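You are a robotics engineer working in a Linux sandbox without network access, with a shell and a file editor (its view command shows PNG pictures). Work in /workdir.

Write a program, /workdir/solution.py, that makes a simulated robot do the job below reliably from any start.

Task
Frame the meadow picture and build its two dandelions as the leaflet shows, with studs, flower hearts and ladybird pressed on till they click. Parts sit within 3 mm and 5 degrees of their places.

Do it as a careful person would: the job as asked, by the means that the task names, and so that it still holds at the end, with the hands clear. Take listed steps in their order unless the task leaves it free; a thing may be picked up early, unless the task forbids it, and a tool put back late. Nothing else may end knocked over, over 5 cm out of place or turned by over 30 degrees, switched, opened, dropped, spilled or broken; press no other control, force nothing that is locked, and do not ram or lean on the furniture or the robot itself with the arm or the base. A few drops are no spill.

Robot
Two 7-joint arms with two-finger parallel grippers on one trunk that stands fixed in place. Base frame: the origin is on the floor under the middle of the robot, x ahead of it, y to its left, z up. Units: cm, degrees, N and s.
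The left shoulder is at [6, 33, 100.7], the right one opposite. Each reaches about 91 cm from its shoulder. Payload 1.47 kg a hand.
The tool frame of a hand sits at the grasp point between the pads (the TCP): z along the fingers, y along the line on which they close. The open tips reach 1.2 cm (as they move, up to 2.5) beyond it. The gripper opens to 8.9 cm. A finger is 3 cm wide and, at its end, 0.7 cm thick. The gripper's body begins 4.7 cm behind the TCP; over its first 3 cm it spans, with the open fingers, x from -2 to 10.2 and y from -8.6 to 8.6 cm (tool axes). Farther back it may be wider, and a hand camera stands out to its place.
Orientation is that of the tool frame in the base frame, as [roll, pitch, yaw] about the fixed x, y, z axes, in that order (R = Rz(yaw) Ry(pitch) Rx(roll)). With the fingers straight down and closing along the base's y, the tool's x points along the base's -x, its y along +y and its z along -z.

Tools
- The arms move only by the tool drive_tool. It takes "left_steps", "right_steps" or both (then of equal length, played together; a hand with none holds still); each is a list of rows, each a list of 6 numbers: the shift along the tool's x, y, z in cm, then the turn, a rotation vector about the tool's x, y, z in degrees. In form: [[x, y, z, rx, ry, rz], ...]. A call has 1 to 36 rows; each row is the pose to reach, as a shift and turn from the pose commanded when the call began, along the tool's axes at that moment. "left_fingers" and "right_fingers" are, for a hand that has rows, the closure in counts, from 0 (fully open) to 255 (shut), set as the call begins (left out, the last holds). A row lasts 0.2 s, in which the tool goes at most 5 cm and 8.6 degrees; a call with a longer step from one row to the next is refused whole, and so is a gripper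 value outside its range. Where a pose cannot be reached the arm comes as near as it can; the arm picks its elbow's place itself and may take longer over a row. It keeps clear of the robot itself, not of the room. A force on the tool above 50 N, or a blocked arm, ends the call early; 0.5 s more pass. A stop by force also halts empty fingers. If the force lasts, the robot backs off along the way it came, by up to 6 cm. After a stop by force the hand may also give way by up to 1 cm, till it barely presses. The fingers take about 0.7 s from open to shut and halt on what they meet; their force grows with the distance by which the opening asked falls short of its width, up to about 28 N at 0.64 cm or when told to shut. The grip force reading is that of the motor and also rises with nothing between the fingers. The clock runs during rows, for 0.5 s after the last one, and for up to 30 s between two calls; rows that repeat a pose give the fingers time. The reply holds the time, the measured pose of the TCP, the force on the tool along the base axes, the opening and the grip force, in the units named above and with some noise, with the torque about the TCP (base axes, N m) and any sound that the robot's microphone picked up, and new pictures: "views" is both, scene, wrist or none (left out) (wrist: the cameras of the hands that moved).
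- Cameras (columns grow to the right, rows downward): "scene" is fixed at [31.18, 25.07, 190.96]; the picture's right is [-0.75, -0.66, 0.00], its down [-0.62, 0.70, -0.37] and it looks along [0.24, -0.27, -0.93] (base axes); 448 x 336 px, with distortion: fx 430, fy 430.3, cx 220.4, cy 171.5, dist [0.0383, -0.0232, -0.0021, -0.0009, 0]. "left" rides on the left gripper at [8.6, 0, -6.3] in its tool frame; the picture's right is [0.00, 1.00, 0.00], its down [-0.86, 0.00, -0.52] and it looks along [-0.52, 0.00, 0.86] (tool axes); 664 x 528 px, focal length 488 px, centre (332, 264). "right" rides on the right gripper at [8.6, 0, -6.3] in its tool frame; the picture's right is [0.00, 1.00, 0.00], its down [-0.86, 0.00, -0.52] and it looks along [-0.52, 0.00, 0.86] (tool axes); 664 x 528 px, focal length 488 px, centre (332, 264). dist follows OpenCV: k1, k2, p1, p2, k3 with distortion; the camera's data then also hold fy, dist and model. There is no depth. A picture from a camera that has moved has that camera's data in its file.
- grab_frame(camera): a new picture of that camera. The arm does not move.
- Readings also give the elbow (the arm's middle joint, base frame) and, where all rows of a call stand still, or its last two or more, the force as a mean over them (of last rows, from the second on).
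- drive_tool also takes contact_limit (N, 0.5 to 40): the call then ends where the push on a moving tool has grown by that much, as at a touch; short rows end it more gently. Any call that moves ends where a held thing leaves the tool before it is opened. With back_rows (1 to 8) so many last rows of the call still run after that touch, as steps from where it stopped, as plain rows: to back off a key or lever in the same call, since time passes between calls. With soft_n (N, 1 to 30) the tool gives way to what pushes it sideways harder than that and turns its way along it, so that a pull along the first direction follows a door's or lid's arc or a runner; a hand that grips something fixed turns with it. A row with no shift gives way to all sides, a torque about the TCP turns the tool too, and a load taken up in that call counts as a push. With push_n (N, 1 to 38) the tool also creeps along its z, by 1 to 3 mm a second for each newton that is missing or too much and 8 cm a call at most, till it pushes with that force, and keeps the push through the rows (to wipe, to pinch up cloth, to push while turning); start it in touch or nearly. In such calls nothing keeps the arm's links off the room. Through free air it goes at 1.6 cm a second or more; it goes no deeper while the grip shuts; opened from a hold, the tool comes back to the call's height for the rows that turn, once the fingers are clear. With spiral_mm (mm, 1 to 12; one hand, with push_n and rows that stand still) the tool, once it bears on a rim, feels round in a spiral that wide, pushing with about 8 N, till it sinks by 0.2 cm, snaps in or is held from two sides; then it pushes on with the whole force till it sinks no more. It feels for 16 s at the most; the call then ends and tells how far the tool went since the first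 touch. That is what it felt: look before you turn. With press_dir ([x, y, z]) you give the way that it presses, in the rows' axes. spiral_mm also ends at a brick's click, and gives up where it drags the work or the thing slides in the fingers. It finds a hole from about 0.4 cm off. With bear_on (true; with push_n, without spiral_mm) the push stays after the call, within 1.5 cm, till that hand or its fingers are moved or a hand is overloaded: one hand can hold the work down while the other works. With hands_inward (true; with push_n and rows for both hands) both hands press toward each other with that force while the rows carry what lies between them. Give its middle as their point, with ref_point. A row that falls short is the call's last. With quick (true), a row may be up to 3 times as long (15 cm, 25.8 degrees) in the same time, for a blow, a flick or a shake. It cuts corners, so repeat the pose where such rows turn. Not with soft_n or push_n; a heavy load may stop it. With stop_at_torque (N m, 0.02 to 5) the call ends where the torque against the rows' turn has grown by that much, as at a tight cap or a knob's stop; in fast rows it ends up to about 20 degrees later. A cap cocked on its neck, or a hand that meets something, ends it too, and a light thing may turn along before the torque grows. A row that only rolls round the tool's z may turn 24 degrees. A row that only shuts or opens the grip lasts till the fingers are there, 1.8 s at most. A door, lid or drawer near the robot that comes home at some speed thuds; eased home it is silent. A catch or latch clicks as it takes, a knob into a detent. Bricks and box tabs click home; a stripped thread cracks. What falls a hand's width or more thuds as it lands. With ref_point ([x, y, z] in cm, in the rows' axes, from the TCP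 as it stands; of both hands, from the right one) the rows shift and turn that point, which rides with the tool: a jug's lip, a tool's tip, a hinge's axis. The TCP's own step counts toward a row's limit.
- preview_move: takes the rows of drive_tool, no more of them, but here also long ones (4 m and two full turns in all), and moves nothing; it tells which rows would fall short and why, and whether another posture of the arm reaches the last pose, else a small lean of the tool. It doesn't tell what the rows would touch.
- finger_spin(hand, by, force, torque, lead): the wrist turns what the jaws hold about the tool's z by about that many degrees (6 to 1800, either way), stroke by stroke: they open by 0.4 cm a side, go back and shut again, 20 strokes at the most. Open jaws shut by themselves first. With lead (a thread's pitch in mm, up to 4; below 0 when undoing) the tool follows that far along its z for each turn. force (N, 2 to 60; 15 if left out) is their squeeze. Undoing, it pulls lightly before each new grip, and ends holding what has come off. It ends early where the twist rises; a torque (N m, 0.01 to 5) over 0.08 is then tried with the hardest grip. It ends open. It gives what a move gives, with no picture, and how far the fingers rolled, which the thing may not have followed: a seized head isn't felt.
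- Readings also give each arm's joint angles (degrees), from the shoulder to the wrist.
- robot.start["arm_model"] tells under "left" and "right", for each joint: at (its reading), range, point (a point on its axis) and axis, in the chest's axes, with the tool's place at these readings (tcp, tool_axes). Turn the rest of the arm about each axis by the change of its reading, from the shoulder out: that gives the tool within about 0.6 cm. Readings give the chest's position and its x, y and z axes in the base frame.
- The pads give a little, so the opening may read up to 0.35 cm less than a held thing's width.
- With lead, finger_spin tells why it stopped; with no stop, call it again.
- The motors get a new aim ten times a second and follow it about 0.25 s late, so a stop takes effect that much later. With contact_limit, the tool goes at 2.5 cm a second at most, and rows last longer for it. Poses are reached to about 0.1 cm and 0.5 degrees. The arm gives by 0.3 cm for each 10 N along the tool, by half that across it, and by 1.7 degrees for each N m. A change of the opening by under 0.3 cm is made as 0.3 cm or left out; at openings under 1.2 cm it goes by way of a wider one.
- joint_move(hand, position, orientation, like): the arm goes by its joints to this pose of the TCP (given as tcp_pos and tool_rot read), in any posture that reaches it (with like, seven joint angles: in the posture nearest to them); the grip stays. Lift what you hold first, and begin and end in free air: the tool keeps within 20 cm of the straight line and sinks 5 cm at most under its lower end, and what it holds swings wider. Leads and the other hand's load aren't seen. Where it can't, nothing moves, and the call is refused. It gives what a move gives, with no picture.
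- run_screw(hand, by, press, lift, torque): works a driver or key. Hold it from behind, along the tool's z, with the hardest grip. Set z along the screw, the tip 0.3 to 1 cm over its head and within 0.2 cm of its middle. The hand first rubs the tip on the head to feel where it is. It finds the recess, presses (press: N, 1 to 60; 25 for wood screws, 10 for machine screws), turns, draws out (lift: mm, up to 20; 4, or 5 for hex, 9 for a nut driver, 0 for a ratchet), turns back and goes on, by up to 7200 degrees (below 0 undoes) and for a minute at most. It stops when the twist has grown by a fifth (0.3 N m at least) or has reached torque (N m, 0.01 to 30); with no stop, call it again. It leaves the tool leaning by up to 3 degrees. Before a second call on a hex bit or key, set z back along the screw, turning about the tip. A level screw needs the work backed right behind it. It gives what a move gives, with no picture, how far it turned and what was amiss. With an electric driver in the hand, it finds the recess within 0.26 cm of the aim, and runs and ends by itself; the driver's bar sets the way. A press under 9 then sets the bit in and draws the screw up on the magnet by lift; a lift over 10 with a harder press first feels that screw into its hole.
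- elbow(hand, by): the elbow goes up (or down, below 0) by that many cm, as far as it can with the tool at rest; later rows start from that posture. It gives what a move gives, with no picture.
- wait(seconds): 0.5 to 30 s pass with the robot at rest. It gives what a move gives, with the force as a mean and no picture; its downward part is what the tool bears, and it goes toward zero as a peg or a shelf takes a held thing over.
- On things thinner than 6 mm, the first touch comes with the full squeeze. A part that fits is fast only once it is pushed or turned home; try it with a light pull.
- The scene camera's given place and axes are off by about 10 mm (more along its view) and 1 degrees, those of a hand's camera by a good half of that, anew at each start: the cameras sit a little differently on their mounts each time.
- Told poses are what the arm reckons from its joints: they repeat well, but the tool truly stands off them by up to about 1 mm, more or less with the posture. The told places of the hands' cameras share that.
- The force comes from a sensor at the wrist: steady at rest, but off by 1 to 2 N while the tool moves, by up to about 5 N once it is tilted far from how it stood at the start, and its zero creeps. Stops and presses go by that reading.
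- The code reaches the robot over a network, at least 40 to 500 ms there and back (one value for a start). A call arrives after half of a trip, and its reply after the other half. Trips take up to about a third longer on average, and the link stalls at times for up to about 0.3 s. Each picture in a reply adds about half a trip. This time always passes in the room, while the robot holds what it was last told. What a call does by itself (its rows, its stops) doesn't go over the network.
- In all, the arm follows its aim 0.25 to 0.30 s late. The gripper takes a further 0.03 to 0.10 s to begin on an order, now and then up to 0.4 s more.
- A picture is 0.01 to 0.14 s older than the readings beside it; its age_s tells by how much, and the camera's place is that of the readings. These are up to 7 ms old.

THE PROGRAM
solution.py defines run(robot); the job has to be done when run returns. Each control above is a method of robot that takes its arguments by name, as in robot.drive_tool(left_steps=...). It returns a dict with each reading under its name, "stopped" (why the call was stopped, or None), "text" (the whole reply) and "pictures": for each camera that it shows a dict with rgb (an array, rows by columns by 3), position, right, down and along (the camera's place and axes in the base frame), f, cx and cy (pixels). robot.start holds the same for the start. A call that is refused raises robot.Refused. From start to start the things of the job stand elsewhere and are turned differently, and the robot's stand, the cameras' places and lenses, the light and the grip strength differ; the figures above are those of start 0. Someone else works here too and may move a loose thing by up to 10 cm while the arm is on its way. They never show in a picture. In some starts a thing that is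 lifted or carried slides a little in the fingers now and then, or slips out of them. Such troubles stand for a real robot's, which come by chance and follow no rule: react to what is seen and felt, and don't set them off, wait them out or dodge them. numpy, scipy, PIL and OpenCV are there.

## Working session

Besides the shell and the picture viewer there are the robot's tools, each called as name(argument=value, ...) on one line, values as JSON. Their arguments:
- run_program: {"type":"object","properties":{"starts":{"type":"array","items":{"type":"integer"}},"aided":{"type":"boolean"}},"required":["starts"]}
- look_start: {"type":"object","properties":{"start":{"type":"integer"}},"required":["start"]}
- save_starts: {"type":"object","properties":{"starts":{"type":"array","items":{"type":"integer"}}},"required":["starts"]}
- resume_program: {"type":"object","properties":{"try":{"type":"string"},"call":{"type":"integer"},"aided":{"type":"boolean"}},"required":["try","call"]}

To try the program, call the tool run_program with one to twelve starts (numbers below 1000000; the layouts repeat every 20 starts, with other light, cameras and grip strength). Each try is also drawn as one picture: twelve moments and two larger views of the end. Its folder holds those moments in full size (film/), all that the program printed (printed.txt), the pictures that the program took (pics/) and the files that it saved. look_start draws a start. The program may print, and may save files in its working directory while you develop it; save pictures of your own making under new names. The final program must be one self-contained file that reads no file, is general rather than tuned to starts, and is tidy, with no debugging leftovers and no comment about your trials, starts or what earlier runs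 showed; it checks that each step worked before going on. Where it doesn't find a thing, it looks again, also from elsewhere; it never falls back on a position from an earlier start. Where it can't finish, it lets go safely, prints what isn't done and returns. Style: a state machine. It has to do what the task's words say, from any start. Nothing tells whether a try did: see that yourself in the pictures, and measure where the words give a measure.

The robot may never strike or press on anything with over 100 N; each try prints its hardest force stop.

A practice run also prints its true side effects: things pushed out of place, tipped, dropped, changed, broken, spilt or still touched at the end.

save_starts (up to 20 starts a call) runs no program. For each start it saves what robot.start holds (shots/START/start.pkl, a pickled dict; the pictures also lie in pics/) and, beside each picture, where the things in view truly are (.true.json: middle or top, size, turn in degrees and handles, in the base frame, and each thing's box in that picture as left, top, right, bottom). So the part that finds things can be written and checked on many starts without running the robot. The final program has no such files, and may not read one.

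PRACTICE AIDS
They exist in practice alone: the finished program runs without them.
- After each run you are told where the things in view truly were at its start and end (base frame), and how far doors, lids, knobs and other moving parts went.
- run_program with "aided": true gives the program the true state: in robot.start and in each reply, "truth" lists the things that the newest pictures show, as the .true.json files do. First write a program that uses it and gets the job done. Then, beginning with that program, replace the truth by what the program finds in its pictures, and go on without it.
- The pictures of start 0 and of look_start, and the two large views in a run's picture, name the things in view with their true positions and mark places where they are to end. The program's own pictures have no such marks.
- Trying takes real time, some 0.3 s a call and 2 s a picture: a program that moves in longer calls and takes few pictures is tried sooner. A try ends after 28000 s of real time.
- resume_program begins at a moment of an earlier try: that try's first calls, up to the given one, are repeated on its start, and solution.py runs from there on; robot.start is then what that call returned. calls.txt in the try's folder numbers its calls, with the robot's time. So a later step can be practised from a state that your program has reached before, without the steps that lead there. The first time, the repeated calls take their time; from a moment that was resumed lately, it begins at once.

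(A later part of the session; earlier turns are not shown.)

```bash
cd /workdir; cat src/d_hand.py src/e_scene.py
```

```text
# ---------------------------------------------------------------- hands

FULL_OPENING, HAND_LENGTH, WRIST_OFFSET = 8.9, 24.65, 7.6
UPPER_ARM, FOREARM, ARM_LENGTH = 29.8, 35.1, 63.6
ELBOW_HOUSING = lattice([(-4, 4), (-13.5, 13.5), (0, 0)], 30)


class Trouble(Exception):
    """A step did not go as it should."""


class Stopped(Trouble):
    """The robot ended a move early."""


class BoardMoved(Trouble):
    """The board has to be found anew."""


def tip_reach(width):
    """How far the fingertips stand beyond the TCP at this opening."""
    return np.sqrt(5.5 ** 2 - (width / 2 - 0.893) ** 2) - 3.004


def finger_boxes(width):
    """Pad, bracket and knuckle of both fingers as ranges along the tool's x, y and z."""
    tip = tip_reach(width)
    sizes = ((1.5, 0, 0.72, 0, 4.0), (0.95, 0.72, 1.45, 0.65, 4.0), (1.6, 0, 4.2, 3.8, 8.0))
    return [((-x, x), (side * (width / 2 + y0), side * (width / 2 + y1)), (tip - z1, tip - z0))
            for x, y0, y1, z0, z1 in sizes for side in (1, -1)]


@cache
def finger_shape(width):
    return Shape([box(*ranges) for ranges in finger_boxes(width)])


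@cache
def hand_points(width):
    """Points all over the fingers, the gripper's body, the wrist and the camera."""
    fingers = [lattice(ranges, step) for ranges, step
               in zip(finger_boxes(width), (0.55, 0.55, 0.8, 0.8, 1.5, 1.5))]
    bulk = [lattice(ranges, 2.5) for ranges in (((-2, 2), (-6.5, 6.5), (-8, -5.5)),
                                                ((-3.8, 3.8), (-6.5, 6.5), (-17, -8)),
                                                ((-5, 5), (-5, 5), (-30, -17)),
                                                ((7, 11.3), (-1.5, 1.5), (-9.5, -5.3)))]
    return np.vstack(fingers + bulk)


class Hand:
    """One arm with its gripper and camera."""

    def __init__(self, robot, name):
        self.robot, self.name = robot, name
        self.side = 1 if name == "left" else -1
        self.model = robot.start["arm_model"][name]
        self.chest = np.array(robot.start["chest position"])
        self.shoulder = self.chest + self.model["point"][0]
        self.read(robot.start)
        self.aim = self.pose
        self.mount = inv(self.pose) @ camera_pose(robot.start["pictures"][name])
        self.parking = self.upright((44, 32 * self.side, 120), self.mirrored(90))
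        self.clicked = False
        self.forget_camera()

    def forget_camera(self):
        self.camera_error, self.doubt = np.eye(4), 0.5
        self.table = self.table_colour = None

    def read(self, reply):
        turn = Rotation.from_euler("xyz", reply[self.name + "_tool_rot"], degrees=True)
        self.pose = frame(reply[self.name + "_tcp_pos"], turn.as_rotvec(degrees=True))
        self.width = reply[self.name + "_width"]
        self.force = np.array(reply[self.name + "_ft_force"])
        self.joints = np.array(reply[self.name + "_joint angles"])

    def outward(self, place):
        return bearing(np.asarray(place)[:2] - self.shoulder[:2])

    def wind(self, pose):
        """The hand's yaw from the outward direction; the last joint can't pass 0 or 360."""
        return (yaw_of(pose @ FINGERS_DOWN) - self.outward(at(pose))) % 360

    def mirrored(self, wind):
        """This hand's counterpart of a wind of the right hand."""
        return wind if self.side < 0 else 360 - wind

    def holds(self, kind):
        return -0.35 < self.width - kind.width < 0.3

    def wrist(self, pose):
        """The line from the shoulder to the wrist."""
        arm = at(pose) - HAND_LENGTH * pose[:3, 2] - self.shoulder
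        across = arm - (arm @ pose[:3, 2]) * pose[:3, 2]
        return arm - WRIST_OFFSET * across / norm(across)

    def spare(self, pose):
        """By how many cm the pose is within reach; negative if it is not."""
        if not 16 <= self.wind(pose) <= 344:
            return -100.0
        stretch = norm(self.wrist(pose))
        return min(ARM_LENGTH - stretch, stretch - 20, self.side * at(pose)[1] + 22)

    def first_in_reach(self, *poses):
        return next((pose for pose in poses if self.spare(pose) > 0), poses[-1])

    def body(self, pose, width):
        """Points all over the hand at this pose, and round the elbow's housing."""
        wrist = self.wrist(pose)
        span = norm(wrist)
        bend = (UPPER_ARM ** 2 + span ** 2 - FOREARM ** 2) / (2 * UPPER_ARM * span)
        rise = np.arcsin(wrist[2] / span) + np.arccos(np.clip(bend, -1, 1))
        elbow = UPPER_ARM * np.array([np.cos(rise), 0, np.sin(rise)])
        housing = apply(flat(self.shoulder, bearing(wrist)), elbow + ELBOW_HOUSING)
        return np.vstack([apply(pose, hand_points(round(width, 1))), housing])

    def upright(self, place, wind=180):
        return tool_pose(place, self.outward(place) + wind)

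    def kinematics(self, joints):
        """The tool's pose at these joint angles, and its rates of change with them."""
        model, pose, screws = self.model, frame(self.chest), []
        for point, axis, angle in zip(model["point"], model["axis"], joints - model["at"]):
            screws.append((apply(pose, point), pose[:3, :3] @ axis))
            pose = pose @ frame(point, np.multiply(axis, angle)) @ frame(np.negative(point))
        axes = Rotation.from_matrix(np.transpose(model["tool_axes"]))
        pose = pose @ frame(model["tcp"], axes.as_rotvec(degrees=True))
        return pose, np.array([np.r_[np.radians(np.cross(axis, at(pose) - point)), axis]
                               for point, axis in screws]).T

    def posture(self, pose):
        """Joint angles for the pose with the elbow up, neither swung in nor out."""
        joints = np.array([-self.side * self.outward(at(pose)), 15, 0, 95, 0, 60,
                           self.side * (self.wind(pose) - 180)])
        for _ in range(8):
            reached, rates = self.kinematics(joints)
            rates[:, 2] = 0
            miss = np.r_[at(pose) - at(reached), turn_of(pose @ inv(reached))]
            step = np.linalg.solve(rates.T @ rates + 1e-3 * np.eye(7), rates.T @ miss)
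            joints += step / max(1, np.abs(step).max() / 25)
        return joints

    def between(self, start, goal, step, turn_step):
        """Poses on the straight way to the goal, turning the way that the last joint can."""
        ends = np.array([np.r_[at(p), self.wind(p) + self.outward(at(p)), lean_of(p @ FINGERS_DOWN)]
                         for p in (start, goal)])
        change = ends[1] - ends[0]
        turn = abs(change[3]) + norm(change[4:])
        count = int(np.ceil(max(norm(change[:3]) / step, turn / turn_step, 1e-3)))
        states = ends[0] + np.outer(np.arange(1, count + 1) / count, change)
        return [tool_pose(state[:3], state[3], state[4:]) for state in states]

    def swing(self, goal, stride=25):
        """Goes through free air by the joints, so that the elbow stays up."""
        if goal is None:
            raise Trouble("the pose is out of reach")
        for pose in self.between(self.aim, goal, stride, 400):
            angles = Rotation.from_matrix(pose[:3, :3]).as_euler("xyz", degrees=True)
            reply = self.robot.joint_move(hand=self.name, position=at(pose).tolist(),
                                          orientation=angles.tolist(),
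                                          like=self.posture(pose).tolist())
            self.read(reply)
            self.aim = self.pose if reply["stopped"] else pose
            if reply["stopped"]:
                raise Stopped(reply["stopped"])

    def drive(self, poses, opening=None, **options):
        """One call of drive_tool through these poses; gives its reply."""
        steps = [inv(self.aim) @ pose for pose in poses]
        options[self.name + "_steps"] = [np.r_[at(s), turn_of(s)].round(4).tolist() for s in steps]
        if opening is not None:
            counts = np.clip(round(255 * (1 - opening / FULL_OPENING)), 0, 255)
            options[self.name + "_fingers"] = int(counts)
        reply = self.robot.drive_tool(**options)
        self.read(reply)
        self.clicked |= any(sound in str(reply.get("heard")) for sound in ("snap", "click"))
        stopped = reply["stopped"] or ""
        if "as much as was asked" in stopped:
            way = at(poses[-1]) - at(self.aim)
            self.aim = shifted(self.aim, way * (way @ (at(self.pose) - at(self.aim))) / (way @ way))
        elif stopped or norm(at(self.pose) - at(poses[-1])) > 1.5:
            self.aim = self.pose
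            if "spiral_mm" not in options:
                raise Stopped(stopped or "the arm fell short")
        else:
            self.aim = poses[-1]
        return reply

    def move(self, *goals, opening=None):
        """Goes straight from one goal nearby to the next."""
        poses = [self.aim]
        for goal in goals:
            poses += self.between(poses[-1], goal, 2, 6)
        self.drive(poses[1:], opening)

    def feel(self, goal, limit, step=0.4):
        """Goes straight toward the goal; tells whether it met something on the way."""
        step = max(step, norm(at(goal) - at(self.aim)) / 34)
        reply = self.drive(self.between(self.aim, goal, step, 4), contact_limit=limit)
        return bool(reply["stopped"])

    def spiral(self):
        """Feels round for the peg on whose tip the held part bears."""
        self.drive([self.aim] * 2, push_n=5, spiral_mm=4, press_dir=(-self.aim[2, :3]).tolist())
        self.aim = self.pose

    def grip(self, opening):
        self.drive([self.aim] * 3, opening)

    def look(self):
        reply = self.drive([self.aim], views="wrist")
        return View(self, reply["pictures"][self.name])

    def viewpoint(self, target, distance, wind):
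        """A reachable pose from which the camera looks at the target, or None."""
        outward = self.outward(target)
        axis = flat((0, 0, 0), outward)[:3, 1]
        for lean in range(0, 50, 5):
            pose = tool_pose((0, 0, 0), outward + wind, -lean * axis)
            sight = apply(pose @ self.mount, np.array([0, -0.06, 1]) * distance)
            pose = shifted(pose, target - sight)
            if self.spare(pose) > 0.5:
                return pose
        return None


# ---------------------------------------------------------------- the scene

@dataclass(eq=False)
class Part:
    kind: Kind
    pose: np.ndarray
    view: View = None    # the picture in which it was last measured
    votes: Counter = field(default_factory=Counter)    # how well each kind has fitted it so far

    def cover(self, grow=0.03):
        return self.kind.shape.cover(self.pose, grow)

    def footprint(self, margin=0.0):
        return FINE.stamp(apply(self.pose, self.kind.shape.points), margin)

    def distance(self, place):
        """How far a place lies outside the part, seen from above."""
        x, y, _ = apply(inv(self.pose), np.r_[place[:2], at(self.pose)[2]])
        straight = (self.kind.length - self.kind.width) / 2
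        return np.hypot(max(abs(x) - straight, 0), y) - self.kind.width / 2

    def overlaps(self, other):
        return min(self.distance(at(other.pose)) - other.kind.width / 2,
                   other.distance(at(self.pose)) - self.kind.width / 2) < -0.6

    def coloured(self, view, points, cover):
        """How much these points of the part's frame have its colour in the picture."""
        return view.share(self.kind.likeness, apply(self.pose, points), cover)

    def sized(self, view, cover):
        """How well the part's outline parts the bare table from the rest."""
        kind, half = self.kind, self.kind.length / 2
        if kind.is_rail:
            beyond = [lattice([(x, x), (-0.8, 0.8), (0, 0)], 0.4) for x in (half + 0.5, -half - 0.5)]
            return float(not any(self.coloured(view, end, cover + self.cover()) > 0.3 for end in beyond))
        around = view.share(is_bare, apply(self.pose, circle(half + 0.3, 0)), cover + self.cover(0.2))
        return around - view.share(is_bare, apply(self.pose, circle(half - 0.35, 0.5)), cover)

    def measure(self, view, cover):
        """The part as it is fitted to the picture, or None if edges, size or colour don't agree."""
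        kind = self.kind
        free = freedoms([X / 2, Y / 2], [2 * Z]) if kind.is_rail else freedoms([X / 4, Y / 4])
        pose, support = fit(view, kind.shape, self.pose, free, cover)
        part = Part(kind, ladybird_facing(view, pose) if kind is LADYBIRD else pose, view)
        size, colour = part.sized(view, cover), part.coloured(view, kind.skin, cover)
        part.votes[kind] = support * size * (2 if kind.is_rail else colour)
        part.support = (support, size, colour)
        shaped = support * size > (0.72 if kind.is_rail else 0.55)
        return part if shaped and colour > (0.02 if self.votes else 0.15) else None


def spot_round_parts(view, z, cover):
    """Patches of each round kind's colour and size."""
    pixels, seen = FINE.from_above(view, z + 0.75, cover)
    tints = sample(view.tints, pixels)
    for kind in (k for k in KINDS if not k.is_rail):
        like, radius = kind.likeness(tints), kind.width / 2
        around = FINE.disc(radius + 1.1) & ~FINE.disc(radius + 0.45, radius + 1.1)
        score = np.nan_to_num(mean_under(like, seen, FINE.disc(0.85 * radius), 0.95)
                              - mean_under(like, seen, around, 0.75))
        peaks = (score > 0.25) & (score == FINE.morph(score, cv2.MORPH_DILATE, 1.2))
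        for cell in np.argwhere(peaks):
            yield Part(kind, flat(np.r_[FINE.place(cell), z]))


def spot_rails(view, z, cover):
    """Strips of the rails' colour that end where a rail would."""
    pixels, seen = COARSE.from_above(view, z + 1.6, cover)
    like = np.where(seen, LONG_RAIL.likeness(sample(view.tints, pixels)) > 0.2, np.nan)
    middles = COARSE.xy[COARSE.morph(like == 1, cv2.MORPH_OPEN, 0.5)]
    middles = middles[::len(middles) // 2500 + 1]
    turns = [flat((0, 0, 0), yaw) for yaw in range(0, 180, 3)]

    def mean_at(x, y):
        probes = np.array([apply(turn, lattice([x, y, (0, 0)], 2))[:, :2] for turn in turns])
        return COARSE.read(like, middles[:, None, None] + probes).mean(2)

    for kind in (LONG_RAIL, SHORT_RAIL):
        half = kind.length / 2
        ends = [mean_at((x, x), (-0.5, 0.5)) for x in (half + 1.6, -half - 1.6)]
        sides = [mean_at((-5, 5), (y, y)) for y in (2.6, -2.6)]
        tips = [mean_at((x, 0.8 * x), (-0.7, 0.7)) for x in (half - 1, 1 - half)]
        body = mean_at((3 - half, half - 3), (-0.7, 0.7))
        score = np.nan_to_num((body + np.minimum(*tips)) / 2 - np.maximum(*ends)
                              - np.nan_to_num(np.fmin(*sides)))
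        while score.size and score.max() > 0.7:
            best = np.argwhere(score >= score.max() - 0.02)
            near = best[norm(middles[best[:, 0]] - middles[best[0, 0]], axis=1) < 3]
            middle = middles[near[:, 0]].mean(0)
            yield Part(kind, shifted(turns[near[len(near) // 2, 1]], np.r_[middle, z]))
            score[norm(middles - middle, axis=1) < 2.5] = 0


class Scene:
    """What is known of the table: the board, the parts and the room around them."""

    def __init__(self, board):
        self.board = self.home = board
        self.loose, self.mounted = [], []
        self.ground = np.zeros(FINE.shape, bool)

    @property
    def table(self):
        return at(self.board)[2]

    @property
    def assembly(self):
        return sum((step.shape for step in self.mounted), BOARD)

    def on_table(self, pose):
        return flat(np.r_[at(pose)[:2], self.table], yaw_of(pose))

    def footprint(self, margin=0.0, slide=(0, 0, 0)):
        """The cells under the board, and those that it passes over in a slide."""
        points = apply(self.board, BOARD.points)
        return FINE.stamp(np.vstack([points, points + slide]), margin)

    def cover(self, grow=0.1):
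        return self.assembly.cover(self.board, grow)

    def table_colour(self, view):
        pixels, seen = FINE.from_above(view, self.table, self.cover())
        return np.median(sample(view.smooth, pixels)[seen & self.footprint(3)], axis=0)

    def bare_table(self, view):
        """The cells that the view shows bare and that hang together with the known table."""
        pixels, seen = FINE.from_above(view, self.table, self.cover())
        near = norm(FINE.xy - at(view.pose)[:2], axis=2) < 1.5 * (at(view.pose)[2] - self.table)
        cells = FINE.morph(seen & near & is_bare(sample(view.tints, pixels)), cv2.MORPH_OPEN, 0.5)
        labels = cv2.connectedComponents(cells.astype(np.uint8))[1]
        return cells & np.isin(labels, labels[cells & (self.ground | self.footprint(1.5))])

    def observe(self, view):
        """Brings the map of the table and of the loose parts up to date with a picture."""
        cells, cover = self.bare_table(view), self.cover()
        self.ground |= cells | self.footprint(1)
        known = [part for part in self.loose if cells[part.footprint()].mean() < 0.4]
        guesses = [p for spot in (spot_rails, spot_round_parts) for p in spot(view, self.table, cover)
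                   if cells[p.footprint(1.9) & ~p.footprint(0.4)].mean() > 0.5]
        found = [part for part in (guess.measure(view, cover) for guess in guesses) if part]
        guesses = [p for p in self.loose if not any(p.kind is q.kind and p.overlaps(q) for q in found)
                   and view.shows(apply(p.pose, p.kind.skin), cover).sum() > (6 if p.kind.is_rail else 30)]
        found += [part for part in (guess.measure(view, cover) for guess in guesses) if part]
        rivals = [[other.votes for other in found + known if other.overlaps(part)] for part in found]
        for part, votes in zip(found, [sum(votes, Counter()) for votes in rivals]):
            part.votes = votes
        self.loose = []
        for part in sorted(found + known, key=lambda p: -p.votes[p.kind]):
            if not any(part.overlaps(other) for other in self.loose):
                self.loose.append(part)

    def locate_board(self, view, cover=()):
        """Fits the board to a picture, in the end without its parts, which have play."""
        free = freedoms([X * 0.3, Y * 0.3, Z * 0.06], [Z])
        board, support = fit(view, self.assembly, self.board, free, list(cover))
        if support < 0.4:
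            raise BoardMoved("the board is not where it was")
        parts = sum((step.shape for step in self.mounted), Shape()).cover(board, 0.1)
        fine, s2 = refine(view, BOARD, board, freedoms([X * 0.05, Y * 0.05], [Z * 0.25]), [*cover, *parts], (3, 2, 2))
        log("board", support, at(board) - at(self.board), yaw_of(board) - yaw_of(self.board), "bare", s2, at(fine) - at(board), yaw_of(fine) - yaw_of(board))
        self.board = self.on_table(fine)
        return fine

    def locate_seat(self, view, step, cover):
        """The seat's pose, in the end by its own pegs."""
        board = self.locate_board(view, cover)
        rest = sum((done.shape for done in self.mounted), Shape(BOARD.solids[:2])).cover(board, 0.02)
        fine, support = fit(view, step.pegs, board, freedoms([X * 0.06, Y * 0.06]), cover + rest, (3, 2, 2))
        log("pegs", support, at(fine) - at(board))
        if support < 0.6:
            raise BoardMoved("the peg is not where it was")
        return fine @ step.seat

    def shows_mounted(self, view, step):
        """Whether the picture shows the step's part on its seat."""
        kind = step.kind
        with suppress(BoardMoved):
            self.locate_board(view, step.shape.cover(self.board, 0.3))
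        seat, cover = self.board @ step.seat, self.cover(0.03)
        free = freedoms([X * 0.1, Y * 0.1, Z * (0.5 if kind.is_rail else 0.1)],
                        [seat[:3, 1] * 3, Z * 0.5] if kind.is_rail else [])
        pose, support = fit(view, kind.shape, seat, free, cover)
        miss = norm(apply(pose, kind.holes) - apply(seat, kind.holes), axis=1).max()
        turn = yaw_of(inv(seat) @ ladybird_facing(view, pose)) if kind is LADYBIRD else 0
        log("check", str(step), support, miss, turn)
        debug(view, [(kind.shape, pose), (self.assembly, self.board)], kind.shape.cover(pose))
        return support > 0.5 and miss < (0.8 if kind.is_rail else 0.45) and abs(turn) < 3.5

    def missing(self):
        """The kinds of which fewer parts are known than are still needed."""
        needed = [step.kind for step in LEAFLET if step not in self.mounted]
        return [k for k in KINDS if needed.count(k) > sum(p.kind is k for p in self.loose)]

    def level_ground(self):
        """The cells of the table with nothing on them but the board and the parts."""
        return (FINE.morph(self.ground, cv2.MORPH_CLOSE, 0.4)
                | np.any([part.footprint(1.2) for part in self.loose], axis=0))

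    def terrain(self):
        """How high the rest may be: low clutter, and the leaning leaflet and the walls."""
        ground = self.level_ground()
        table = FINE.morph(ground, cv2.MORPH_CLOSE, 4)
        x, y = FINE.xy[table].T
        front = np.where(table.any(0), table.argmax(0), table.any(1).argmax())
        reached = np.arange(FINE.shape[0])[:, None] >= front
        behind = np.maximum.accumulate(reached & ~table, axis=0)
        leaning = np.minimum(np.cumsum(behind, axis=0) / FINE.per_cm * np.tan(np.radians(62)), 26)
        walls = ((FINE.xy[..., 0] > x.max()) | (FINE.xy[..., 1] > max(y.max(), 50))
                 | (FINE.xy[..., 1] < min(y.min(), -50)))
        return self.table + 2.0 * (reached & ~ground), self.table + np.where(walls, 200, leaning)


class Relief:
    """The heights of all things over the table's plane, widened by three margins."""

    def __init__(self, scene, without=None):
        heights, tall = scene.terrain()
        things = scene.cover() + [c for p in scene.loose if p is not without for c in p.cover()]
        for solid, pose, _ in things:
            points = apply(pose, solid.points)
            heights = np.maximum(heights, FINE.stamp(points) * points[:, 2].max())
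        self.levels = np.dstack([np.maximum(FINE.morph(heights, cv2.MORPH_DILATE, near),
                                            FINE.morph(tall, cv2.MORPH_DILATE, far))
                                 for near, far in ((0.25, 0.5), (0.6, 1.5), (1.2, 3))])

    def room(self, points):
        """By how many of the margins the points stay clear of everything."""
        return int((points[:, 2:] > FINE.read(self.levels, points)).all(0).sum())
```

```bash
cd /workdir; cat src/f_plan.py
```

```text
# ---------------------------------------------------------------- planning

CARRY_LEVEL, STAND_OFF, SLACK, RELEASE = 6.8, 6.5, 1.6, 0.8
PITCHES = (0, -7, 7, -14, 14, -22, -30, -38, -45)
STEEPEST_MOUNT = 14


@dataclass
class Plan:
    """How a hand takes a part, and the spot to put it on; None if it goes to its seat."""
    hand: Hand
    part: Part
    pick: np.ndarray     # the tool's pose
    grip: np.ndarray     # the part's pose in the tool's frame
    cost: float
    spot: np.ndarray = None
    tries: int = 0
    presses: int = 0
    retaken: bool = False


@cache
def grip_of(kind, pitch, along):
    """The pose in the tool's frame of a level part that the pitched fingers hold low down."""
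    side = 1 if pitch >= 0 else -1
    inset = min(1.5, 0.35 / np.tan(np.radians(2 * abs(pitch) + 0.1)))
    tool = tool_pose((0, 0, 0), 0, -pitch * Y)
    low_corner = apply(tool, (1.5 * side, 0, tip_reach(kind.width)))
    return inv(shifted(tool, (along - side * inset, 0, 0.75 if kind.is_rail else 0.17) - low_corner))


def grasps(part, to_mount):
    """Tool pose, grip and cost of each way to take a part; a rail's hole must stay in sight."""
    kind, alongs, rolls = part.kind, [0], [0]
    if kind.is_rail:
        hole = kind.length / 2 - 1.3
        alongs = [6.5 - hole, 5 - hole, 3.5 - hole] + ([] if to_mount else [0, 3, 6])
        rolls = [0, -6, 6, -13, 13, -20, 20]
    pitches = [p for p in PITCHES if abs(p) <= STEEPEST_MOUNT or not to_mount]
    for turn, pitch, along, roll in product(range(0, 360, 180 if kind.is_rail else 15),
                                            pitches, alongs, rolls):
        grip, spin = grip_of(kind, pitch, along), flat((0, 0, 0), turn)
        rolled = frame(Z * (0.9 + 0.02 * abs(roll)), X * roll) @ frame(-0.9 * Z)
        cost = 0.07 * abs(pitch) + 0.14 * abs(roll) + 0.1 * abs(along)
        if kind is not LADYBIRD:
            yield part.pose @ spin @ rolled @ inv(grip), grip, cost
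        elif abs(wrap(turn, 180)) <= 30 or not to_mount:
            yield part.pose @ spin @ inv(grip), grip @ inv(spin), cost + 0.02 * abs(wrap(turn, 180))


def stand_off(kind, pick):
    """The pose from which the camera sees the part before the fingers go round it."""
    return pick @ frame((3 if kind.is_rail else 0, 0, -STAND_OFF))


class Planner:
    """Finds ways to take, carry and set down parts in the scene as it is now."""

    def __init__(self, scene, hands, working, failures):
        self.scene, self.hands, self.working = scene, hands, working
        self.failures = failures    # hand and wind of the grips that led to trouble
        self.relief = cache(lambda without=None: Relief(scene, without))

    def raised(self, pose, points):
        """The pose, lifted until all the points are above the board's pegs."""
        low = apply(pose, points)[:, 2].min()
        return shifted(pose, Z * max(0, self.scene.table + CARRY_LEVEL - low))

    def hover(self, hand, kind, put, grip):
        """The pose above and beside a seat from which both the held part and the peg are seen."""
        aside = (put @ grip)[:3, 1] if kind.is_rail else -put[:3, 0] * (1, 1, 0)
        if kind.is_rail:
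            aside = aside * np.sign(aside @ (hand.shoulder - at(put)))
        pose = shifted(put, aside * (2.8 if kind.is_rail else kind.width / 2))
        return self.raised(pose, at(grip)[None])

    def picks(self, part, to_mount):
        """The ways in which a hand can take the part, cheapest first."""
        plans, relief = [], self.relief(part)
        opening = part.kind.width + SLACK
        for hand, (tool, grip, cost) in product(self.hands, grasps(part, to_mount)):
            outward = flat((0, 0, 0), hand.outward(at(tool)))[:3, 0]
            if tool[2, 2] > -0.95 and tool[:3, 2] @ outward < 0.6 * norm(tool[:2, 2]):
                continue
            back = stand_off(part.kind, tool)
            if all(hand.spare(pose) > 0 for pose in (tool, back, self.raised(tool, hand_points(opening)))):
                room = min(relief.room(hand.body(pose, opening))
                           for pose in (tool, back, tool @ frame(-2 * Z)))
                cost += (3 - room) ** 2 * 0.3 + 0.2 * (hand is not self.working)
                cost += 0.001 * abs(hand.wind(tool) - 180)
                cost += 0.7 * sum(hand is other and abs(hand.wind(tool) - wind) < 25
                                  for other, wind in self.failures)
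                plans += [Plan(hand, part, tool, grip, cost)] if room else []
        return sorted(plans, key=lambda plan: plan.cost)

    def put(self, plan, target):
        """The cost and the tool pose of the best way to set the part down there, or None."""
        hand, kind, ways = plan.hand, plan.part.kind, []
        for pose in kind.alike(target):
            tool = pose @ inv(plan.grip)
            poses = (tool, self.hover(hand, kind, tool, plan.grip))
            spare = min(hand.spare(pose) for pose in poses)
            outward = flat((0, 0, 0), hand.outward(at(tool)))[:3, 0]
            if spare > 0 and (tool[2, 2] < -0.95 or tool[:3, 2] @ outward > 0):
                room = min(self.relief(plan.part).room(hand.body(pose, kind.width + RELEASE))
                           for pose in poses)
                cost = (3 - room) ** 2 * 0.3 + 0.001 * abs(hand.wind(tool) - hand.wind(plan.pick))
                ways += [(cost + 0.1 * max(0, 2 - spare), tool)] if room else []
        return min(ways, key=lambda way: way[0], default=None)

    def direct(self, parts, seat):
        """The best plan that takes one of the parts straight to the seat, or None."""
        best, puts = None, {}
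        for part in parts:
            for plan in self.picks(part, True):
                plan.cost += 0.12 * norm(at(part.pose) - at(seat))
                if best and plan.cost >= best.cost:
                    break
                key = (plan.hand, plan.grip.round(3).tobytes())
                if key not in puts:
                    puts[key] = self.put(plan, seat)
                if puts[key]:
                    plan.cost += puts[key][0]
                    best = plan if not best or plan.cost < best.cost else best
        return best

    def spots(self, part, reserved=False):
        """Poses of the part on free table, nearest first."""
        scene, kind = self.scene, part.kind
        taken = ~scene.level_ground() | scene.footprint(1) | reserved
        taken |= np.any([p.footprint() for p in scene.loose if p is not part], axis=0)
        found = []
        for yaw in range(0, 180, 30) if kind.is_rail else [yaw_of(part.pose)]:
            half = (kind.length / 2 + 1.8, kind.width / 2 + 2.2)
            kernel = FINE.oblong(half, yaw, 16) if kind.is_rail else FINE.disc(half[1])
            free = cv2.filter2D(taken.astype(np.float32), -1, kernel.astype(np.float32)) < 0.5
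            places = FINE.xy[::8, ::8][free[::8, ::8]]
            found += [flat(np.r_[xy, scene.table], yaw) for xy in places]
        return sorted(found, key=lambda pose: norm(at(pose) - at(part.pose)))

    def relay(self, parts, seat=None, reserved=False):
        """A plan that moves one of the parts to a spot from which it gets to the seat, or None."""
        best = {}
        for plan in (plan for part in parts for plan in self.picks(part, False)):
            best.setdefault((plan.hand, plan.part), plan)
        for plan in sorted(best.values(), key=lambda plan: plan.cost):
            kind = plan.part.kind
            for margin in (1.5, -3):
                takers = [h for h in self.hands if seat is None or reach(h, kind, seat) > margin]
                spots = (spot for spot in self.spots(plan.part, reserved)
                         if any(reach(h, kind, spot) > margin for h in takers)
                         and self.put(plan, spot))
                for plan.spot in islice(spots, 0, 24, 3):
                    if seat is None or self.direct([Part(kind, plan.spot)], seat):
                        return plan
        return None

    def slide(self, steps):
        """The shift of the board that best brings the seats in reach, and the parts in its way."""
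        scene, level, options = self.scene, self.scene.level_ground(), []
        prints = [(p, p.footprint(2.4 if p.kind is LONG_RAIL else 0.6)) for p in scene.loose]
        here = scene.footprint(0.6)
        takers = {}
        for step in steps:
            near = {h: max((reach(h, p.kind, p.pose) for p in scene.loose if p.kind is step.kind),
                           default=0) for h in self.hands}
            takers[step] = [h for h in self.hands if near[h] >= min(-5, max(near.values()))]
        for shift in product(np.arange(0, -22, -1.5), (0, -3, 3, -6, 6), [0]):
            swept = scene.footprint(0.6, shift) & ~here
            if not level[swept].all():
                continue
            blockers = [part for part, cells in prints if cells[swept].any()]
            cost = 2.5 * len(blockers) + 0.8 * any(shift) + 0.02 * norm(shift)
            for step in steps:
                seat = shifted(scene.board, shift) @ step.seat
                spare = {hand: reach(hand, step.kind, seat) for hand in self.hands}
                cost += np.interp(max(spare[h] for h in takers[step]), (-5, -3, 0, 1.5), (1, 0.4, 0.3, 0))
                if step is steps[0]:
                    cost += 10 * max(0, 1.5 - max(spare.values()))
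            options.append((cost, np.array(shift), blockers))
        return min(options, key=lambda option: option[0])[1:]

    def route(self, hand, goal, load=np.zeros((0, 3))):
        """Poses that lead the hand clear of everything to the goal, and how far it may swing at once."""
        points = np.vstack([hand_points(round(hand.width, 1)), load])
        start, end = self.raised(hand.aim, points), self.raised(goal, points)

        def like(pose, place):
            return tool_pose(place, hand.outward(place) + hand.wind(pose), lean_of(pose @ FINGERS_DOWN))

        routes = [[], [like(end, at(start))], [like(start, at(end))]]
        for z in (max(at(start)[2], at(end)[2]), self.scene.table + 30):
            hub = np.r_[at(self.scene.home)[:2] + (-18, 15 * hand.side), z]
            routes.append([like(start, hub), like(end, hub)])
        best = (0, None)
        for vias in routes:
            stops = [start, *vias, end]
            poses = [p for a, b in zip(stops, stops[1:]) for p in hand.between(a, b, 1.5, 8)]
            rooms = [self.relief().room(np.vstack([hand.body(p, hand.width), apply(p, load)]))
                     * (hand.spare(p) > -0.6) for p in poses]
            leaving = len(list(takewhile(lambda room: room == 0, rooms[:4])))
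            room = min(rooms[leaving:-1], default=3) - 0.01 * sum(r < 2 for r in rooms)
            best = max(best, (room, stops), key=lambda way: way[0])
            if room >= 2:
                break
        if best[1] is None:
            raise Trouble("no clear way for the hand")
        return best[1], 4 * best[0] + 4


def reach(hand, kind, pose):
    """By how many cm the upright hand can reach a part's grip."""
    along = kind.length / 2 - 7.8 if kind.is_rail else 0
    return max(hand.spare(hand.upright(apply(pose, (x, 0, 2.5)))) for x in {along, -along})
```

```bash
cd /workdir; cat src/g_job.py src/h_dev.py
```

```text
# ---------------------------------------------------------------- the job

class State(Enum):
    FIND_BOARD = auto()
    CALIBRATE = auto()
    SEARCH = auto()
    CHOOSE = auto()
    SLIDE = auto()
    PICK = auto()
    RELAY = auto()
    ALIGN = auto()
    INSERT = auto()
    CHECK = auto()
    RETAKE = auto()
    PRESS = auto()
    RESTORE = auto()
    RECOVER = auto()
    SET_ASIDE = auto()
    FIND_LOST = auto()
    REFIND_BOARD = auto()
    GIVE_UP = auto()
    DONE = auto()


PATIENCE = 70    # states that one step of the leaflet may take
SEARCHES = ((48, 330), (46, 250), (32, 150), (40, 30), (26, 90))    # distance, right hand's wind
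BOARD_VIEWS = ((0, 0, 40, 330), (-7, 0, 36, 255), (-3, -7, 42, 180), (0, 7, 34, 90))


class Job:
    """The state machine. Each state is a method that returns the next state."""

    def __init__(self, robot):
        self.robot = robot
        self.hands = [Hand(robot, "right"), Hand(robot, "left")]
        self.hand = self.hands[0]
        self.scene = self.plan = self.seat = self.destination = self.trouble = None
        self.holding = self.calibrated = self.unpressed = False
        self.effort = self.searches = self.slides = 0
        self.failures, self.faults = [], []

    def run(self):
        state = State.FIND_BOARD
        while state is not State.DONE:
            self.effort += 1
            try:
                state = self.give_up() if self.effort > PATIENCE else getattr(self, state.name.lower())()
            except (Trouble, ValueError, self.robot.Refused) as trouble:
                print(f"{state.name}: {trouble}")
                self.trouble, state = trouble, State.RECOVER

    @property
    def steps(self):
        return LEAFLET[len(self.scene.mounted):] if self.scene else LEAFLET

    def planner(self):
        return Planner(self.scene, self.hands, self.hand, self.failures)

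    def next_step(self):
        self.effort = self.searches = self.slides = 0
        self.failures = []
        return State.CHOOSE

    # ---- moving about

    def use(self, hand):
        """Makes this the working hand; the other one goes out of its way."""
        if hand is not self.hand:
            self.travel(self.hand.parking)
            self.hand = hand
        if hand.table:
            self.scene.board = shifted(self.scene.board, Z * (hand.table - self.scene.table))

    def travel(self, goal):
        hand, load = self.hand, np.zeros((0, 3))
        if self.holding:
            load = apply(self.plan.grip, self.plan.part.kind.shape.points)
        (start, *stops), stride = self.planner().route(hand, goal, load)
        if norm(at(start) - at(hand.aim)) > 0.5:
            hand.move(start)
        for stop in stops:
            hand.swing(stop, stride)
        if norm(at(goal) - at(stops[-1])) > 0.1:
            hand.move(goal)

    def look_at(self, target, distance, wind):
        """A picture of the target from a safe pose, or None if there is none."""
        hand, relief = self.hand, Relief(self.scene)
        for other in sorted(range(30, 331, 30), key=lambda w: abs(w - wind)):
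            pose = hand.viewpoint(target, distance, other)
            if pose is not None and relief.room(hand.body(pose, hand.width)) == 3:
                self.travel(pose)
                return hand.look()
        return None

    def explore(self, distance, wind, around, enough=lambda: False):
        """Looks over the working hand's half of the table, outward from a place."""
        scene, hand = self.scene, self.hand
        offset = FINE.xy - at(scene.home)[:2]
        todo = (hand.side * offset[..., 1] > -2) & (np.abs(offset) < (30, 52)).all(-1)
        hand.grip(FULL_OPENING)
        while not enough():
            table = FINE.morph(scene.level_ground(), cv2.MORPH_DILATE, 1.5)
            places = FINE.xy[FINE.morph(todo & table, cv2.MORPH_OPEN, 1.5)]
            if not len(places):
                return
            nearest = places[norm(places - around[:2], axis=1).argmin()]
            target = places[norm(places - nearest, axis=1) < 0.45 * distance].mean(0)
            todo &= np.minimum(norm(FINE.xy - target, axis=2), norm(FINE.xy - nearest, axis=2)) > 5
            view = self.look_at(np.r_[target, scene.table], distance, hand.mirrored(wind))
            if view:
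                scene.observe(view)
                seen = FINE.morph(FINE.from_above(view, scene.table)[1], cv2.MORPH_ERODE, 3)
                todo &= ~seen | (norm(FINE.xy - at(view.pose)[:2], axis=2) > 0.95 * distance)

    def take(self, kind, pick):
        """Goes round a part from above it and shuts the fingers on it."""
        hand = self.hand
        hand.move(pick @ frame(-2.6 * Z))
        if hand.feel(pick, 3, 0.3) and norm(at(hand.pose) - at(pick)) > 0.3:
            raise Trouble(f"the fingers met something at the {kind.name}")
        hand.grip(0)
        log("width", hand.width)
        if not hand.holds(kind):
            raise Trouble(f"the fingers hold {hand.width:.2f} cm, not a {kind.name}")

    def lift(self):
        self.hand.move(self.planner().raised(self.hand.aim, hand_points(0)))

    def let_go(self):
        self.hand.grip(self.hand.width + RELEASE)
        self.holding = False
        self.lift()

    # ---- getting to know the place

    def find_board(self):
        """Looks for the board from one place after another."""
        self.scene = None
        for hand in sorted(self.hands, key=lambda h: h is not self.hand):
            hand.forget_camera()
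            if at(hand.pose)[2] < 100:
                hand.move(shifted(hand.aim, Z * 6), opening=FULL_OPENING)
        hand = self.hand = self.hands[0]
        self.hands[1].swing(self.hands[1].parking)
        for x, y, wind in ((62, -5, 330), (62, 15, 300), (72, -15, 300), (52, 0, 240)):
            hand.swing(hand.viewpoint(np.array([x, y, 76]), 50, wind))
            board = spot_board(hand.look(), BOARD, np.arange(64, 85, 2.5), [])
            if board is not None:
                self.scene = Scene(board)
                return State.CALIBRATE
        print("The picture board was not found.")
        return State.GIVE_UP

    def touch_board(self, board, views):
        """How much higher the board is felt to be than seen; adds two close pictures of it."""
        hand = self.hand
        touch = tool_pose(apply(board, (-8.7, 7 * hand.side, SLAB_TOP + tip_reach(0))),
                          yaw_of(board) - 90 * hand.side)
        hand.swing(hand.first_in_reach(shifted(touch, (3, 0, 14)), shifted(touch, Z * 14)))
        views.append(hand.look())
        hand.move(shifted(touch, Z * 6), opening=0)
        if not hand.feel(shifted(touch, Z * -2.2), 2, 0.15):
            raise Trouble("the fingers did not meet the board")
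        rise = Z * (at(hand.pose)[2] - at(touch)[2])
        hand.move(shifted(touch, Z * 12))
        hand.grip(FULL_OPENING)
        places = (apply(board, (-6, 4 * hand.side, 16)), at(hand.aim))
        hand.swing(hand.first_in_reach(*(tool_pose(p, yaw_of(board) + 90 * hand.side) for p in places)))
        views.append(hand.look())
        return rise

    def calibrate(self):
        """Each hand finds how its camera sits, feels the table's level and maps its side."""
        scene = self.scene
        for hand in self.hands:
            self.use(hand)
            views = []
            for x, y, distance, wind in BOARD_VIEWS:
                target = at(scene.board) + (x, y * hand.side, 0)
                hand.swing(hand.viewpoint(target, distance, hand.mirrored(wind)))
                views.append(hand.look())
            board = fit_camera(hand, views, scene.board, False)
            rise = self.touch_board(board, views)
            hand.camera_error = inv(views[0].told) @ shifted(views[0].pose, rise)
            scene.board = scene.home = fit_camera(hand, views, shifted(board, rise), True)
            hand.doubt, hand.table, hand.table_colour = 0, scene.table, scene.table_colour(views[0])
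            for view in views[:len(BOARD_VIEWS)]:
                scene.observe(view)
            self.explore(*SEARCHES[0], at(scene.board))
        self.calibrated = True
        return State.SEARCH if scene.missing() else State.CHOOSE

    def search(self):
        """Looks again for missing parts, each time from elsewhere."""
        scene, around = self.scene, at(self.hand.pose)
        self.searches += 1
        for hand in sorted(self.hands, key=lambda h: h is not self.hand):
            if scene.missing():
                self.use(hand)
                self.explore(*SEARCHES[self.searches % len(SEARCHES)], around,
                             lambda: not scene.missing())
        return State.SEARCH if scene.missing() and self.searches < 3 else State.CHOOSE

    # ---- one part

    def choose(self):
        """Decides what comes next: a search, a slide of the board, a relay or a mounting."""
        scene, planner, steps = self.scene, self.planner(), self.steps
        if not steps:
            return State.RESTORE
        if steps[0].kind in scene.missing() and self.searches < len(SEARCHES):
            return State.SEARCH
        parts = [part for part in scene.loose if part.kind is steps[0].kind]
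        if not parts:
            print(f"No {steps[0].kind.name} was found.")
            return State.GIVE_UP
        seat, plan = scene.board @ steps[0].seat, None
        if scene.mounted and self.slides < 3:
            shift, blockers = planner.slide(steps)
            if blockers:
                plan = planner.relay(blockers, reserved=scene.footprint(2, shift))
            elif shift.any():
                self.destination = shifted(scene.board, shift)
                return State.SLIDE
        self.plan = plan or planner.direct(parts, seat) or planner.relay(parts, seat)
        if self.plan:
            return State.PICK
        print(f"No way was found to bring a {steps[0].kind.name} to its seat.")
        return State.SEARCH if self.searches < 2 else State.GIVE_UP

    def pick(self):
        """Measures the part from close by and grips it."""
        scene, plan, old, kind = self.scene, self.plan, self.plan.part, self.plan.part.kind
        self.use(plan.hand)
        self.hand.grip(kind.width + SLACK)
        self.travel(stand_off(kind, plan.pick))
        view = self.hand.look()
        scene.observe(view)
        part = min((p for p in scene.loose if p.view is view and p.kind is kind),
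                   key=lambda p: norm(at(p.pose) - at(old.pose)), default=None)
        if part is None or not part.overlaps(old):
            scene.loose = [p for p in scene.loose if p is not old]
            raise Trouble(f"the {kind.name} is not where it was")
        turn = wrap(yaw_of(part.pose) - yaw_of(old.pose), kind.period) if kind.period else 0
        shift = at(part.pose) - at(old.pose)
        pick = twisted(plan.pick, np.r_[shift, Z * turn], at(old.pose))
        if (abs(turn) > 20 or norm(shift) > 1.5 or self.hand.spare(pick) < -0.5
                or not Relief(scene, part).room(self.hand.body(pick, kind.width + SLACK))):
            return State.CHOOSE
        self.take(kind, pick)
        self.holding, plan.part, plan.pick = True, part, pick
        scene.ground |= part.footprint(0.4)
        scene.loose.remove(part)
        return State.ALIGN if plan.spot is None else State.RELAY

    def measure_grip(self, view):
        """Fits the held part to the picture; tells whether it was found between the fingers."""
        if not self.hand.holds(self.plan.part.kind):
            raise Trouble(f"the {self.plan.part.kind.name} is no longer held")
        pose = held_pose(view, self.plan.part.kind, self.plan.grip)
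        if pose is not None:
            self.plan.grip = inv(view.tool) @ pose
        return pose is not None

    def relay(self):
        """Sets the held part down on the table."""
        plan, hand, planner = self.plan, self.hand, self.planner()
        way = planner.put(plan, plan.spot)
        if way is None:
            return State.SET_ASIDE
        self.travel(planner.raised(way[1], at(plan.grip)[None]))
        self.measure_grip(hand.look())
        put = flat(at(plan.spot), yaw_of(hand.pose @ plan.grip)) @ inv(plan.grip)
        hand.move(placed(put, at(hand.aim)))
        if not hand.feel(shifted(put, Z * -1), 2.5, 0.2):
            raise Trouble(f"the {plan.part.kind.name} did not meet the table")
        pose = hand.pose @ plan.grip
        plan.part.pose = flat(np.r_[at(pose)[:2], self.scene.table], yaw_of(pose))
        self.scene.loose.append(plan.part)
        self.let_go()
        return State.CHOOSE

    def align(self):
        """Measures the held part and its peg in one picture."""
        scene, plan, hand, step = self.scene, self.plan, self.hand, self.steps[0]
        kind, planner = step.kind, self.planner()
        way = planner.put(plan, scene.board @ step.seat)
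        if way is None or plan.tries > 3:
            return State.SET_ASIDE
        plan.tries += 1
        self.travel(planner.hover(hand, kind, way[1], plan.grip))
        view = hand.look()
        if not self.measure_grip(view):
            raise Trouble(f"the {kind.name} does not sit in the fingers as it should")
        held = view.tool @ plan.grip
        seat = scene.locate_seat(view, step, kind.shape.cover(held, 0.1))
        debug(view, [(kind.shape, held), (scene.assembly, seat @ inv(step.seat))], kind.shape.cover(held, -0.01))
        turn = wrap(yaw_of(seat) - yaw_of(held), kind.period) if kind.period else 0
        if abs(turn) > 20 or norm(lean_of(held)) > 10:
            return State.ALIGN
        self.seat = flat(at(seat), yaw_of(held) + turn)
        if kind.is_rail:
            hole = min(apply(self.seat, kind.holes), key=lambda h: norm(h - at(view.pose)))
            self.seat = twisted(self.seat, np.r_[0, 0, 0, Z * (0, 0, 0.5, -0.5)[plan.tries - 1]], hole)
        return State.INSERT

    def gaps(self):
        """How far each hole of the held part stands above its place."""
        kind = self.plan.part.kind
        if kind.shape.solids:
            self.measure_grip(self.hand.look())
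        return (apply(self.hand.pose @ self.plan.grip, kind.holes) - apply(self.seat, kind.holes))[:, 2]

    def insert(self):
        """Lowers the part over its peg, and feels for the peg if it bears on the tip."""
        plan, hand, step = self.plan, self.hand, self.steps[0]
        seated = self.seat @ inv(plan.grip)
        above = shifted(seated, Z * (step.depth + 0.8))
        hand.move(placed(above, np.r_[at(above)[:2], at(hand.aim)[2]]), above)
        hand.clicked = False
        hand.feel(shifted(seated, Z * -0.4), 5, 0.15)
        log("touch", at(hand.pose) - at(seated))
        gaps = self.gaps()
        log("insert", gaps, step.depth, hand.clicked)
        if gaps.min() > 0.42 and not hand.clicked:
            hand.spiral()
            gaps = self.gaps()
            log("spiral", gaps, at(hand.pose) - at(seated))
        if not hand.clicked and (gaps.min() > 0.5 or gaps.max() > 0.5 + 0.3 * step.depth):
            raise Trouble(f"the {step.kind.name} did not go onto its peg")
        plan.pick = hand.aim
        self.let_go()
        return State.CHECK

    def check(self):
        """Looks whether the part sits on its seat; a click is proof enough."""
        scene, hand, step = self.scene, self.hand, self.steps[0]
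        view = None
        if step.kind.is_rail:
            view = self.look_at(at(self.seat), 32, hand.wind(hand.pose))
        sits = scene.shows_mounted(view or hand.look(), step)
        if not sits and not hand.clicked and not self.plan.retaken:
            return State.RETAKE
        scene.mounted.append(step)
        self.unpressed = step.kind.clicks and not hand.clicked
        return State.PRESS if self.unpressed else self.next_step()

    def retake(self):
        """Grips again a part that does not seem to sit well on its seat."""
        plan, kind = self.plan, self.plan.part.kind
        plan.retaken = True
        self.travel(plan.pick @ frame(-STAND_OFF * Z))
        self.take(kind, plan.pick)
        self.holding = True
        return State.ALIGN

    def press(self):
        """Presses the cap home with the tips of the shut fingers."""
        scene, plan, hand, step = self.scene, self.plan, self.hand, self.scene.mounted[-1]
        plan.presses += 1
        if plan.presses > 1:
            self.travel(plan.pick @ frame(-STAND_OFF * Z))
            scene.locate_board(hand.look())
        top = apply(scene.board @ step.seat, Z * step.kind.height)
        touch = placed(plan.pick, top - plan.pick[:3, 2] * tip_reach(0))
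        hand.move(placed(touch, np.r_[at(touch)[:2], at(hand.aim)[2] + 0.5]), opening=0)
        hand.move(shifted(touch, Z * 1.2))
        for force in (20, 28, 36):
            hand.feel(shifted(touch, Z * -3), force, 0.15)
            log("press", force, hand.clicked, at(hand.pose) - at(touch))
            hand.move(shifted(touch, Z * 1.2))
            if hand.clicked:
                break
        if not hand.clicked and plan.presses < 2:
            return State.PRESS
        if not hand.clicked:
            self.faults.append(f"{step} did not click")
        self.unpressed = False
        return self.next_step()

    # ---- the board

    def slide(self):
        """Draws the board over the table by its near rail, which the pegs hold."""
        scene, handle = self.scene, Part(LONG_RAIL, self.scene.board @ LEAFLET[0].seat)
        self.slides += 1
        way = self.destination @ inv(scene.board)
        plan = next((plan for plan in self.planner().picks(handle, False)
                     if plan.hand.spare(way @ plan.pick) > 0.5 and plan.pick[2, 2] < -0.999), None)
        if plan is None:
            raise Trouble("no hand can slide the board")
        hand, grip = plan.hand, inv(plan.pick) @ scene.board
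        self.use(hand)
        hand.grip(LONG_RAIL.width + SLACK)
        self.travel(stand_off(LONG_RAIL, plan.pick))
        scene.locate_board(hand.look())
        self.take(LONG_RAIL, scene.board @ inv(grip))
        try:
            hand.feel(scene.on_table(self.destination) @ inv(grip), 12, 0.5)
        finally:
            scene.board = scene.on_table(hand.pose @ grip)
        self.let_go()
        scene.locate_board(hand.look())
        log("slid", at(scene.board) - at(self.destination), yaw_of(scene.board) - yaw_of(self.destination))
        return State.CHOOSE

    def restore(self):
        """Puts the board back where it stood, and takes the hand away to where it sees the picture."""
        scene = self.scene
        if norm((at(scene.board) - at(scene.home))[:2]) > 0.6 and self.slides < 3:
            self.destination = scene.home
            return State.SLIDE
        if self.look_at(at(scene.board), 42, self.hand.mirrored(300)) is None:
            self.travel(self.hand.parking)
        print("Not done: " + ", ".join(self.faults) if self.faults else "The picture is finished.")
        return State.DONE

    # ---- when things go wrong

    def recover(self):
        """Gets the hand clear, and goes on according to what it holds."""
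        plan, hand = self.plan, self.hand
        if not self.calibrated:
            return State.FIND_BOARD
        if plan:
            self.failures.append((plan.hand, plan.hand.wind(plan.pick)))
        lost = self.holding and not hand.holds(plan.part.kind)
        if self.holding and not lost:
            self.lift()
        else:
            self.let_go()
        if lost:
            return State.FIND_LOST
        return State.REFIND_BOARD if isinstance(self.trouble, BoardMoved) else self.resumed()

    def resumed(self):
        if self.holding:
            return State.ALIGN if self.plan.spot is None else State.RELAY
        return State.PRESS if self.unpressed else State.CHOOSE

    def set_aside(self):
        """Finds a spot for the held part, so that it can be taken anew."""
        plan, planner = self.plan, self.planner()
        plan.spot = next((spot for spot in planner.spots(plan.part) if planner.put(plan, spot)), None)
        return State.GIVE_UP if plan.spot is None else State.RELAY

    def find_lost(self):
        """Looks where a part that slipped out has come to lie."""
        hand, scene = self.hand, self.scene
        log("LOST", at(hand.pose))
        below, wind = np.r_[at(hand.pose)[:2], scene.table], hand.wind(hand.pose)
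        hand.grip(FULL_OPENING)
        for distance in (26, 44):
            view = self.look_at(below, distance, wind)
            if view:
                scene.observe(view)
            if self.plan.part.kind not in scene.missing():
                return State.CHOOSE
        return State.GIVE_UP

    def refind_board(self):
        """Looks for the board from afar; someone may have moved it."""
        scene, hand = self.scene, self.hand
        for wind in (330, 240, 150, 60):
            view = self.look_at(at(scene.board), 50, hand.mirrored(wind))
            load = self.plan.part.kind.shape.cover(hand.pose @ self.plan.grip, 0.2) if self.holding else []
            board = view and spot_board(view, scene.assembly, [scene.table], load)
            if board is not None:
                moved = scene.on_table(board) @ inv(scene.board)
                if norm(at(moved @ scene.board) - at(scene.board)) > 1.5:
                    scene.home = shifted(scene.home, at(moved @ scene.board) - at(scene.board))
                scene.board = moved @ scene.board
                scene.locate_board(view, load)
                return self.resumed()
        return State.GIVE_UP

    def give_up(self):
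        """Sets down what is held, takes the hand away and tells what is not done."""
        with suppress(Trouble, ValueError, self.robot.Refused):
            if self.holding and self.set_aside() is State.RELAY:
                self.relay()
        with suppress(Trouble, ValueError, self.robot.Refused):
            if self.holding:
                self.hand.feel(shifted(self.hand.aim, Z * -15), 2.5)
            if self.scene:
                self.let_go()
                self.travel(self.hand.parking)
        unpressed = [f"{self.scene.mounted[-1]} did not click"] if self.unpressed else []
        print("Not done:", ", ".join(self.faults + unpressed + [str(step) for step in self.steps]))
        return State.DONE


def log(*a): pass
def debug(*a): pass
```

```bash
cd /workdir/runs; for k in 3 10; do echo "== $k"; ls -la 023_start$k | head -30; cat 023_start$k/log.txt; echo; cat 023_start$k/printed.txt; tail -5 023_start$k/calls.txt | cut -c1-400; done
```

```text
== 3
total 1408
drwxr-xr-x  4 agent agent    4096 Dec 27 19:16 .
drwxr-xr-x 47 agent agent    4096 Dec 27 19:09 ..
-rw-r--r--  1 agent agent    1273 Jan  1  1970 calls.txt
drwxr-xr-x  2 agent agent    4096 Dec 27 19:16 film
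-rw-r--r--  1 agent agent 1317657 Jan  1  1970 film.png
-rw-r--r--  1 agent agent     402 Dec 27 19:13 log.txt
drwxr-xr-x  2 agent agent    4096 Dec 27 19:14 pics
-rw-r--r--  1 agent agent       0 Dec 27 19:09 printed.txt
-rw-r--r--  1 agent agent   92761 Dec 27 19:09 solution.py
-rw-r--r--  1 agent agent    2909 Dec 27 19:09 start.pkl
FIND_BOARD | call 0 pic 0 t 0 
CALIBRATE | call 5 pic 1 t 12 
    cal [0.16, 0.2, 0.11, 0.15] [66.7, -3.5, 74.0] 0.07 [-0.66, 0.38, -0.81]
    cal [0.13, 0.23, 0.13, 0.22, 0.2, 0.2] [66.69, -3.51, 73.98] -0.05 [-0.59, 0.36, -0.8]
    cal [0.16, 0.22, 0.12, 0.15] [66.68, -3.49, 74.05] 0.07 [-0.39, 0.03, 0.27]
    cal [0.22, 0.24, 0.17, 0.25, 0.26, 0.22] [66.68, -3.5, 74.05] 0.01 [-0.34, -0.04, 0.27]

56 154.7 s joint_move
57 155.6 s drive_tool
58 159.2 s joint_move
59 160.6 s joint_move
60 161.5 s drive_tool
== 10
total 1272
drwxr-xr-x  4 agent agent    4096 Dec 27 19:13 .
drwxr-xr-x 47 agent agent    4096 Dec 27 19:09 ..
-rw-r--r--  1 agent agent     701 Jan  1  1970 calls.txt
drwxr-xr-x  2 agent agent    4096 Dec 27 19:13 film
-rw-r--r--  1 agent agent 1178654 Jan  1  1970 film.png
-rw-r--r--  1 agent agent     228 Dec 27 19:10 log.txt
drwxr-xr-x  2 agent agent    4096 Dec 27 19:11 pics
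-rw-r--r--  1 agent agent       0 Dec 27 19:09 printed.txt
-rw-r--r--  1 agent agent   92761 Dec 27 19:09 solution.py
-rw-r--r--  1 agent agent    2909 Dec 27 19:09 start.pkl
FIND_BOARD | call 0 pic 0 t 0 
CALIBRATE | call 4 pic 1 t 10 
    cal [0.24, 0.37, 0.15, 0.29] [61.7, -3.48, 73.9] 0.05 [0.16, 0.49, 0.08]
    cal [0.33, 0.4, 0.18, 0.34, 0.28, 0.38] [61.69, -3.47, 73.98] 0.0 [0.18, 0.54, -0.0]

30 80.5 s joint_move
31 82.3 s drive_tool
32 87.0 s joint_move
33 88.5 s joint_move
34 90.3 s drive_tool
```

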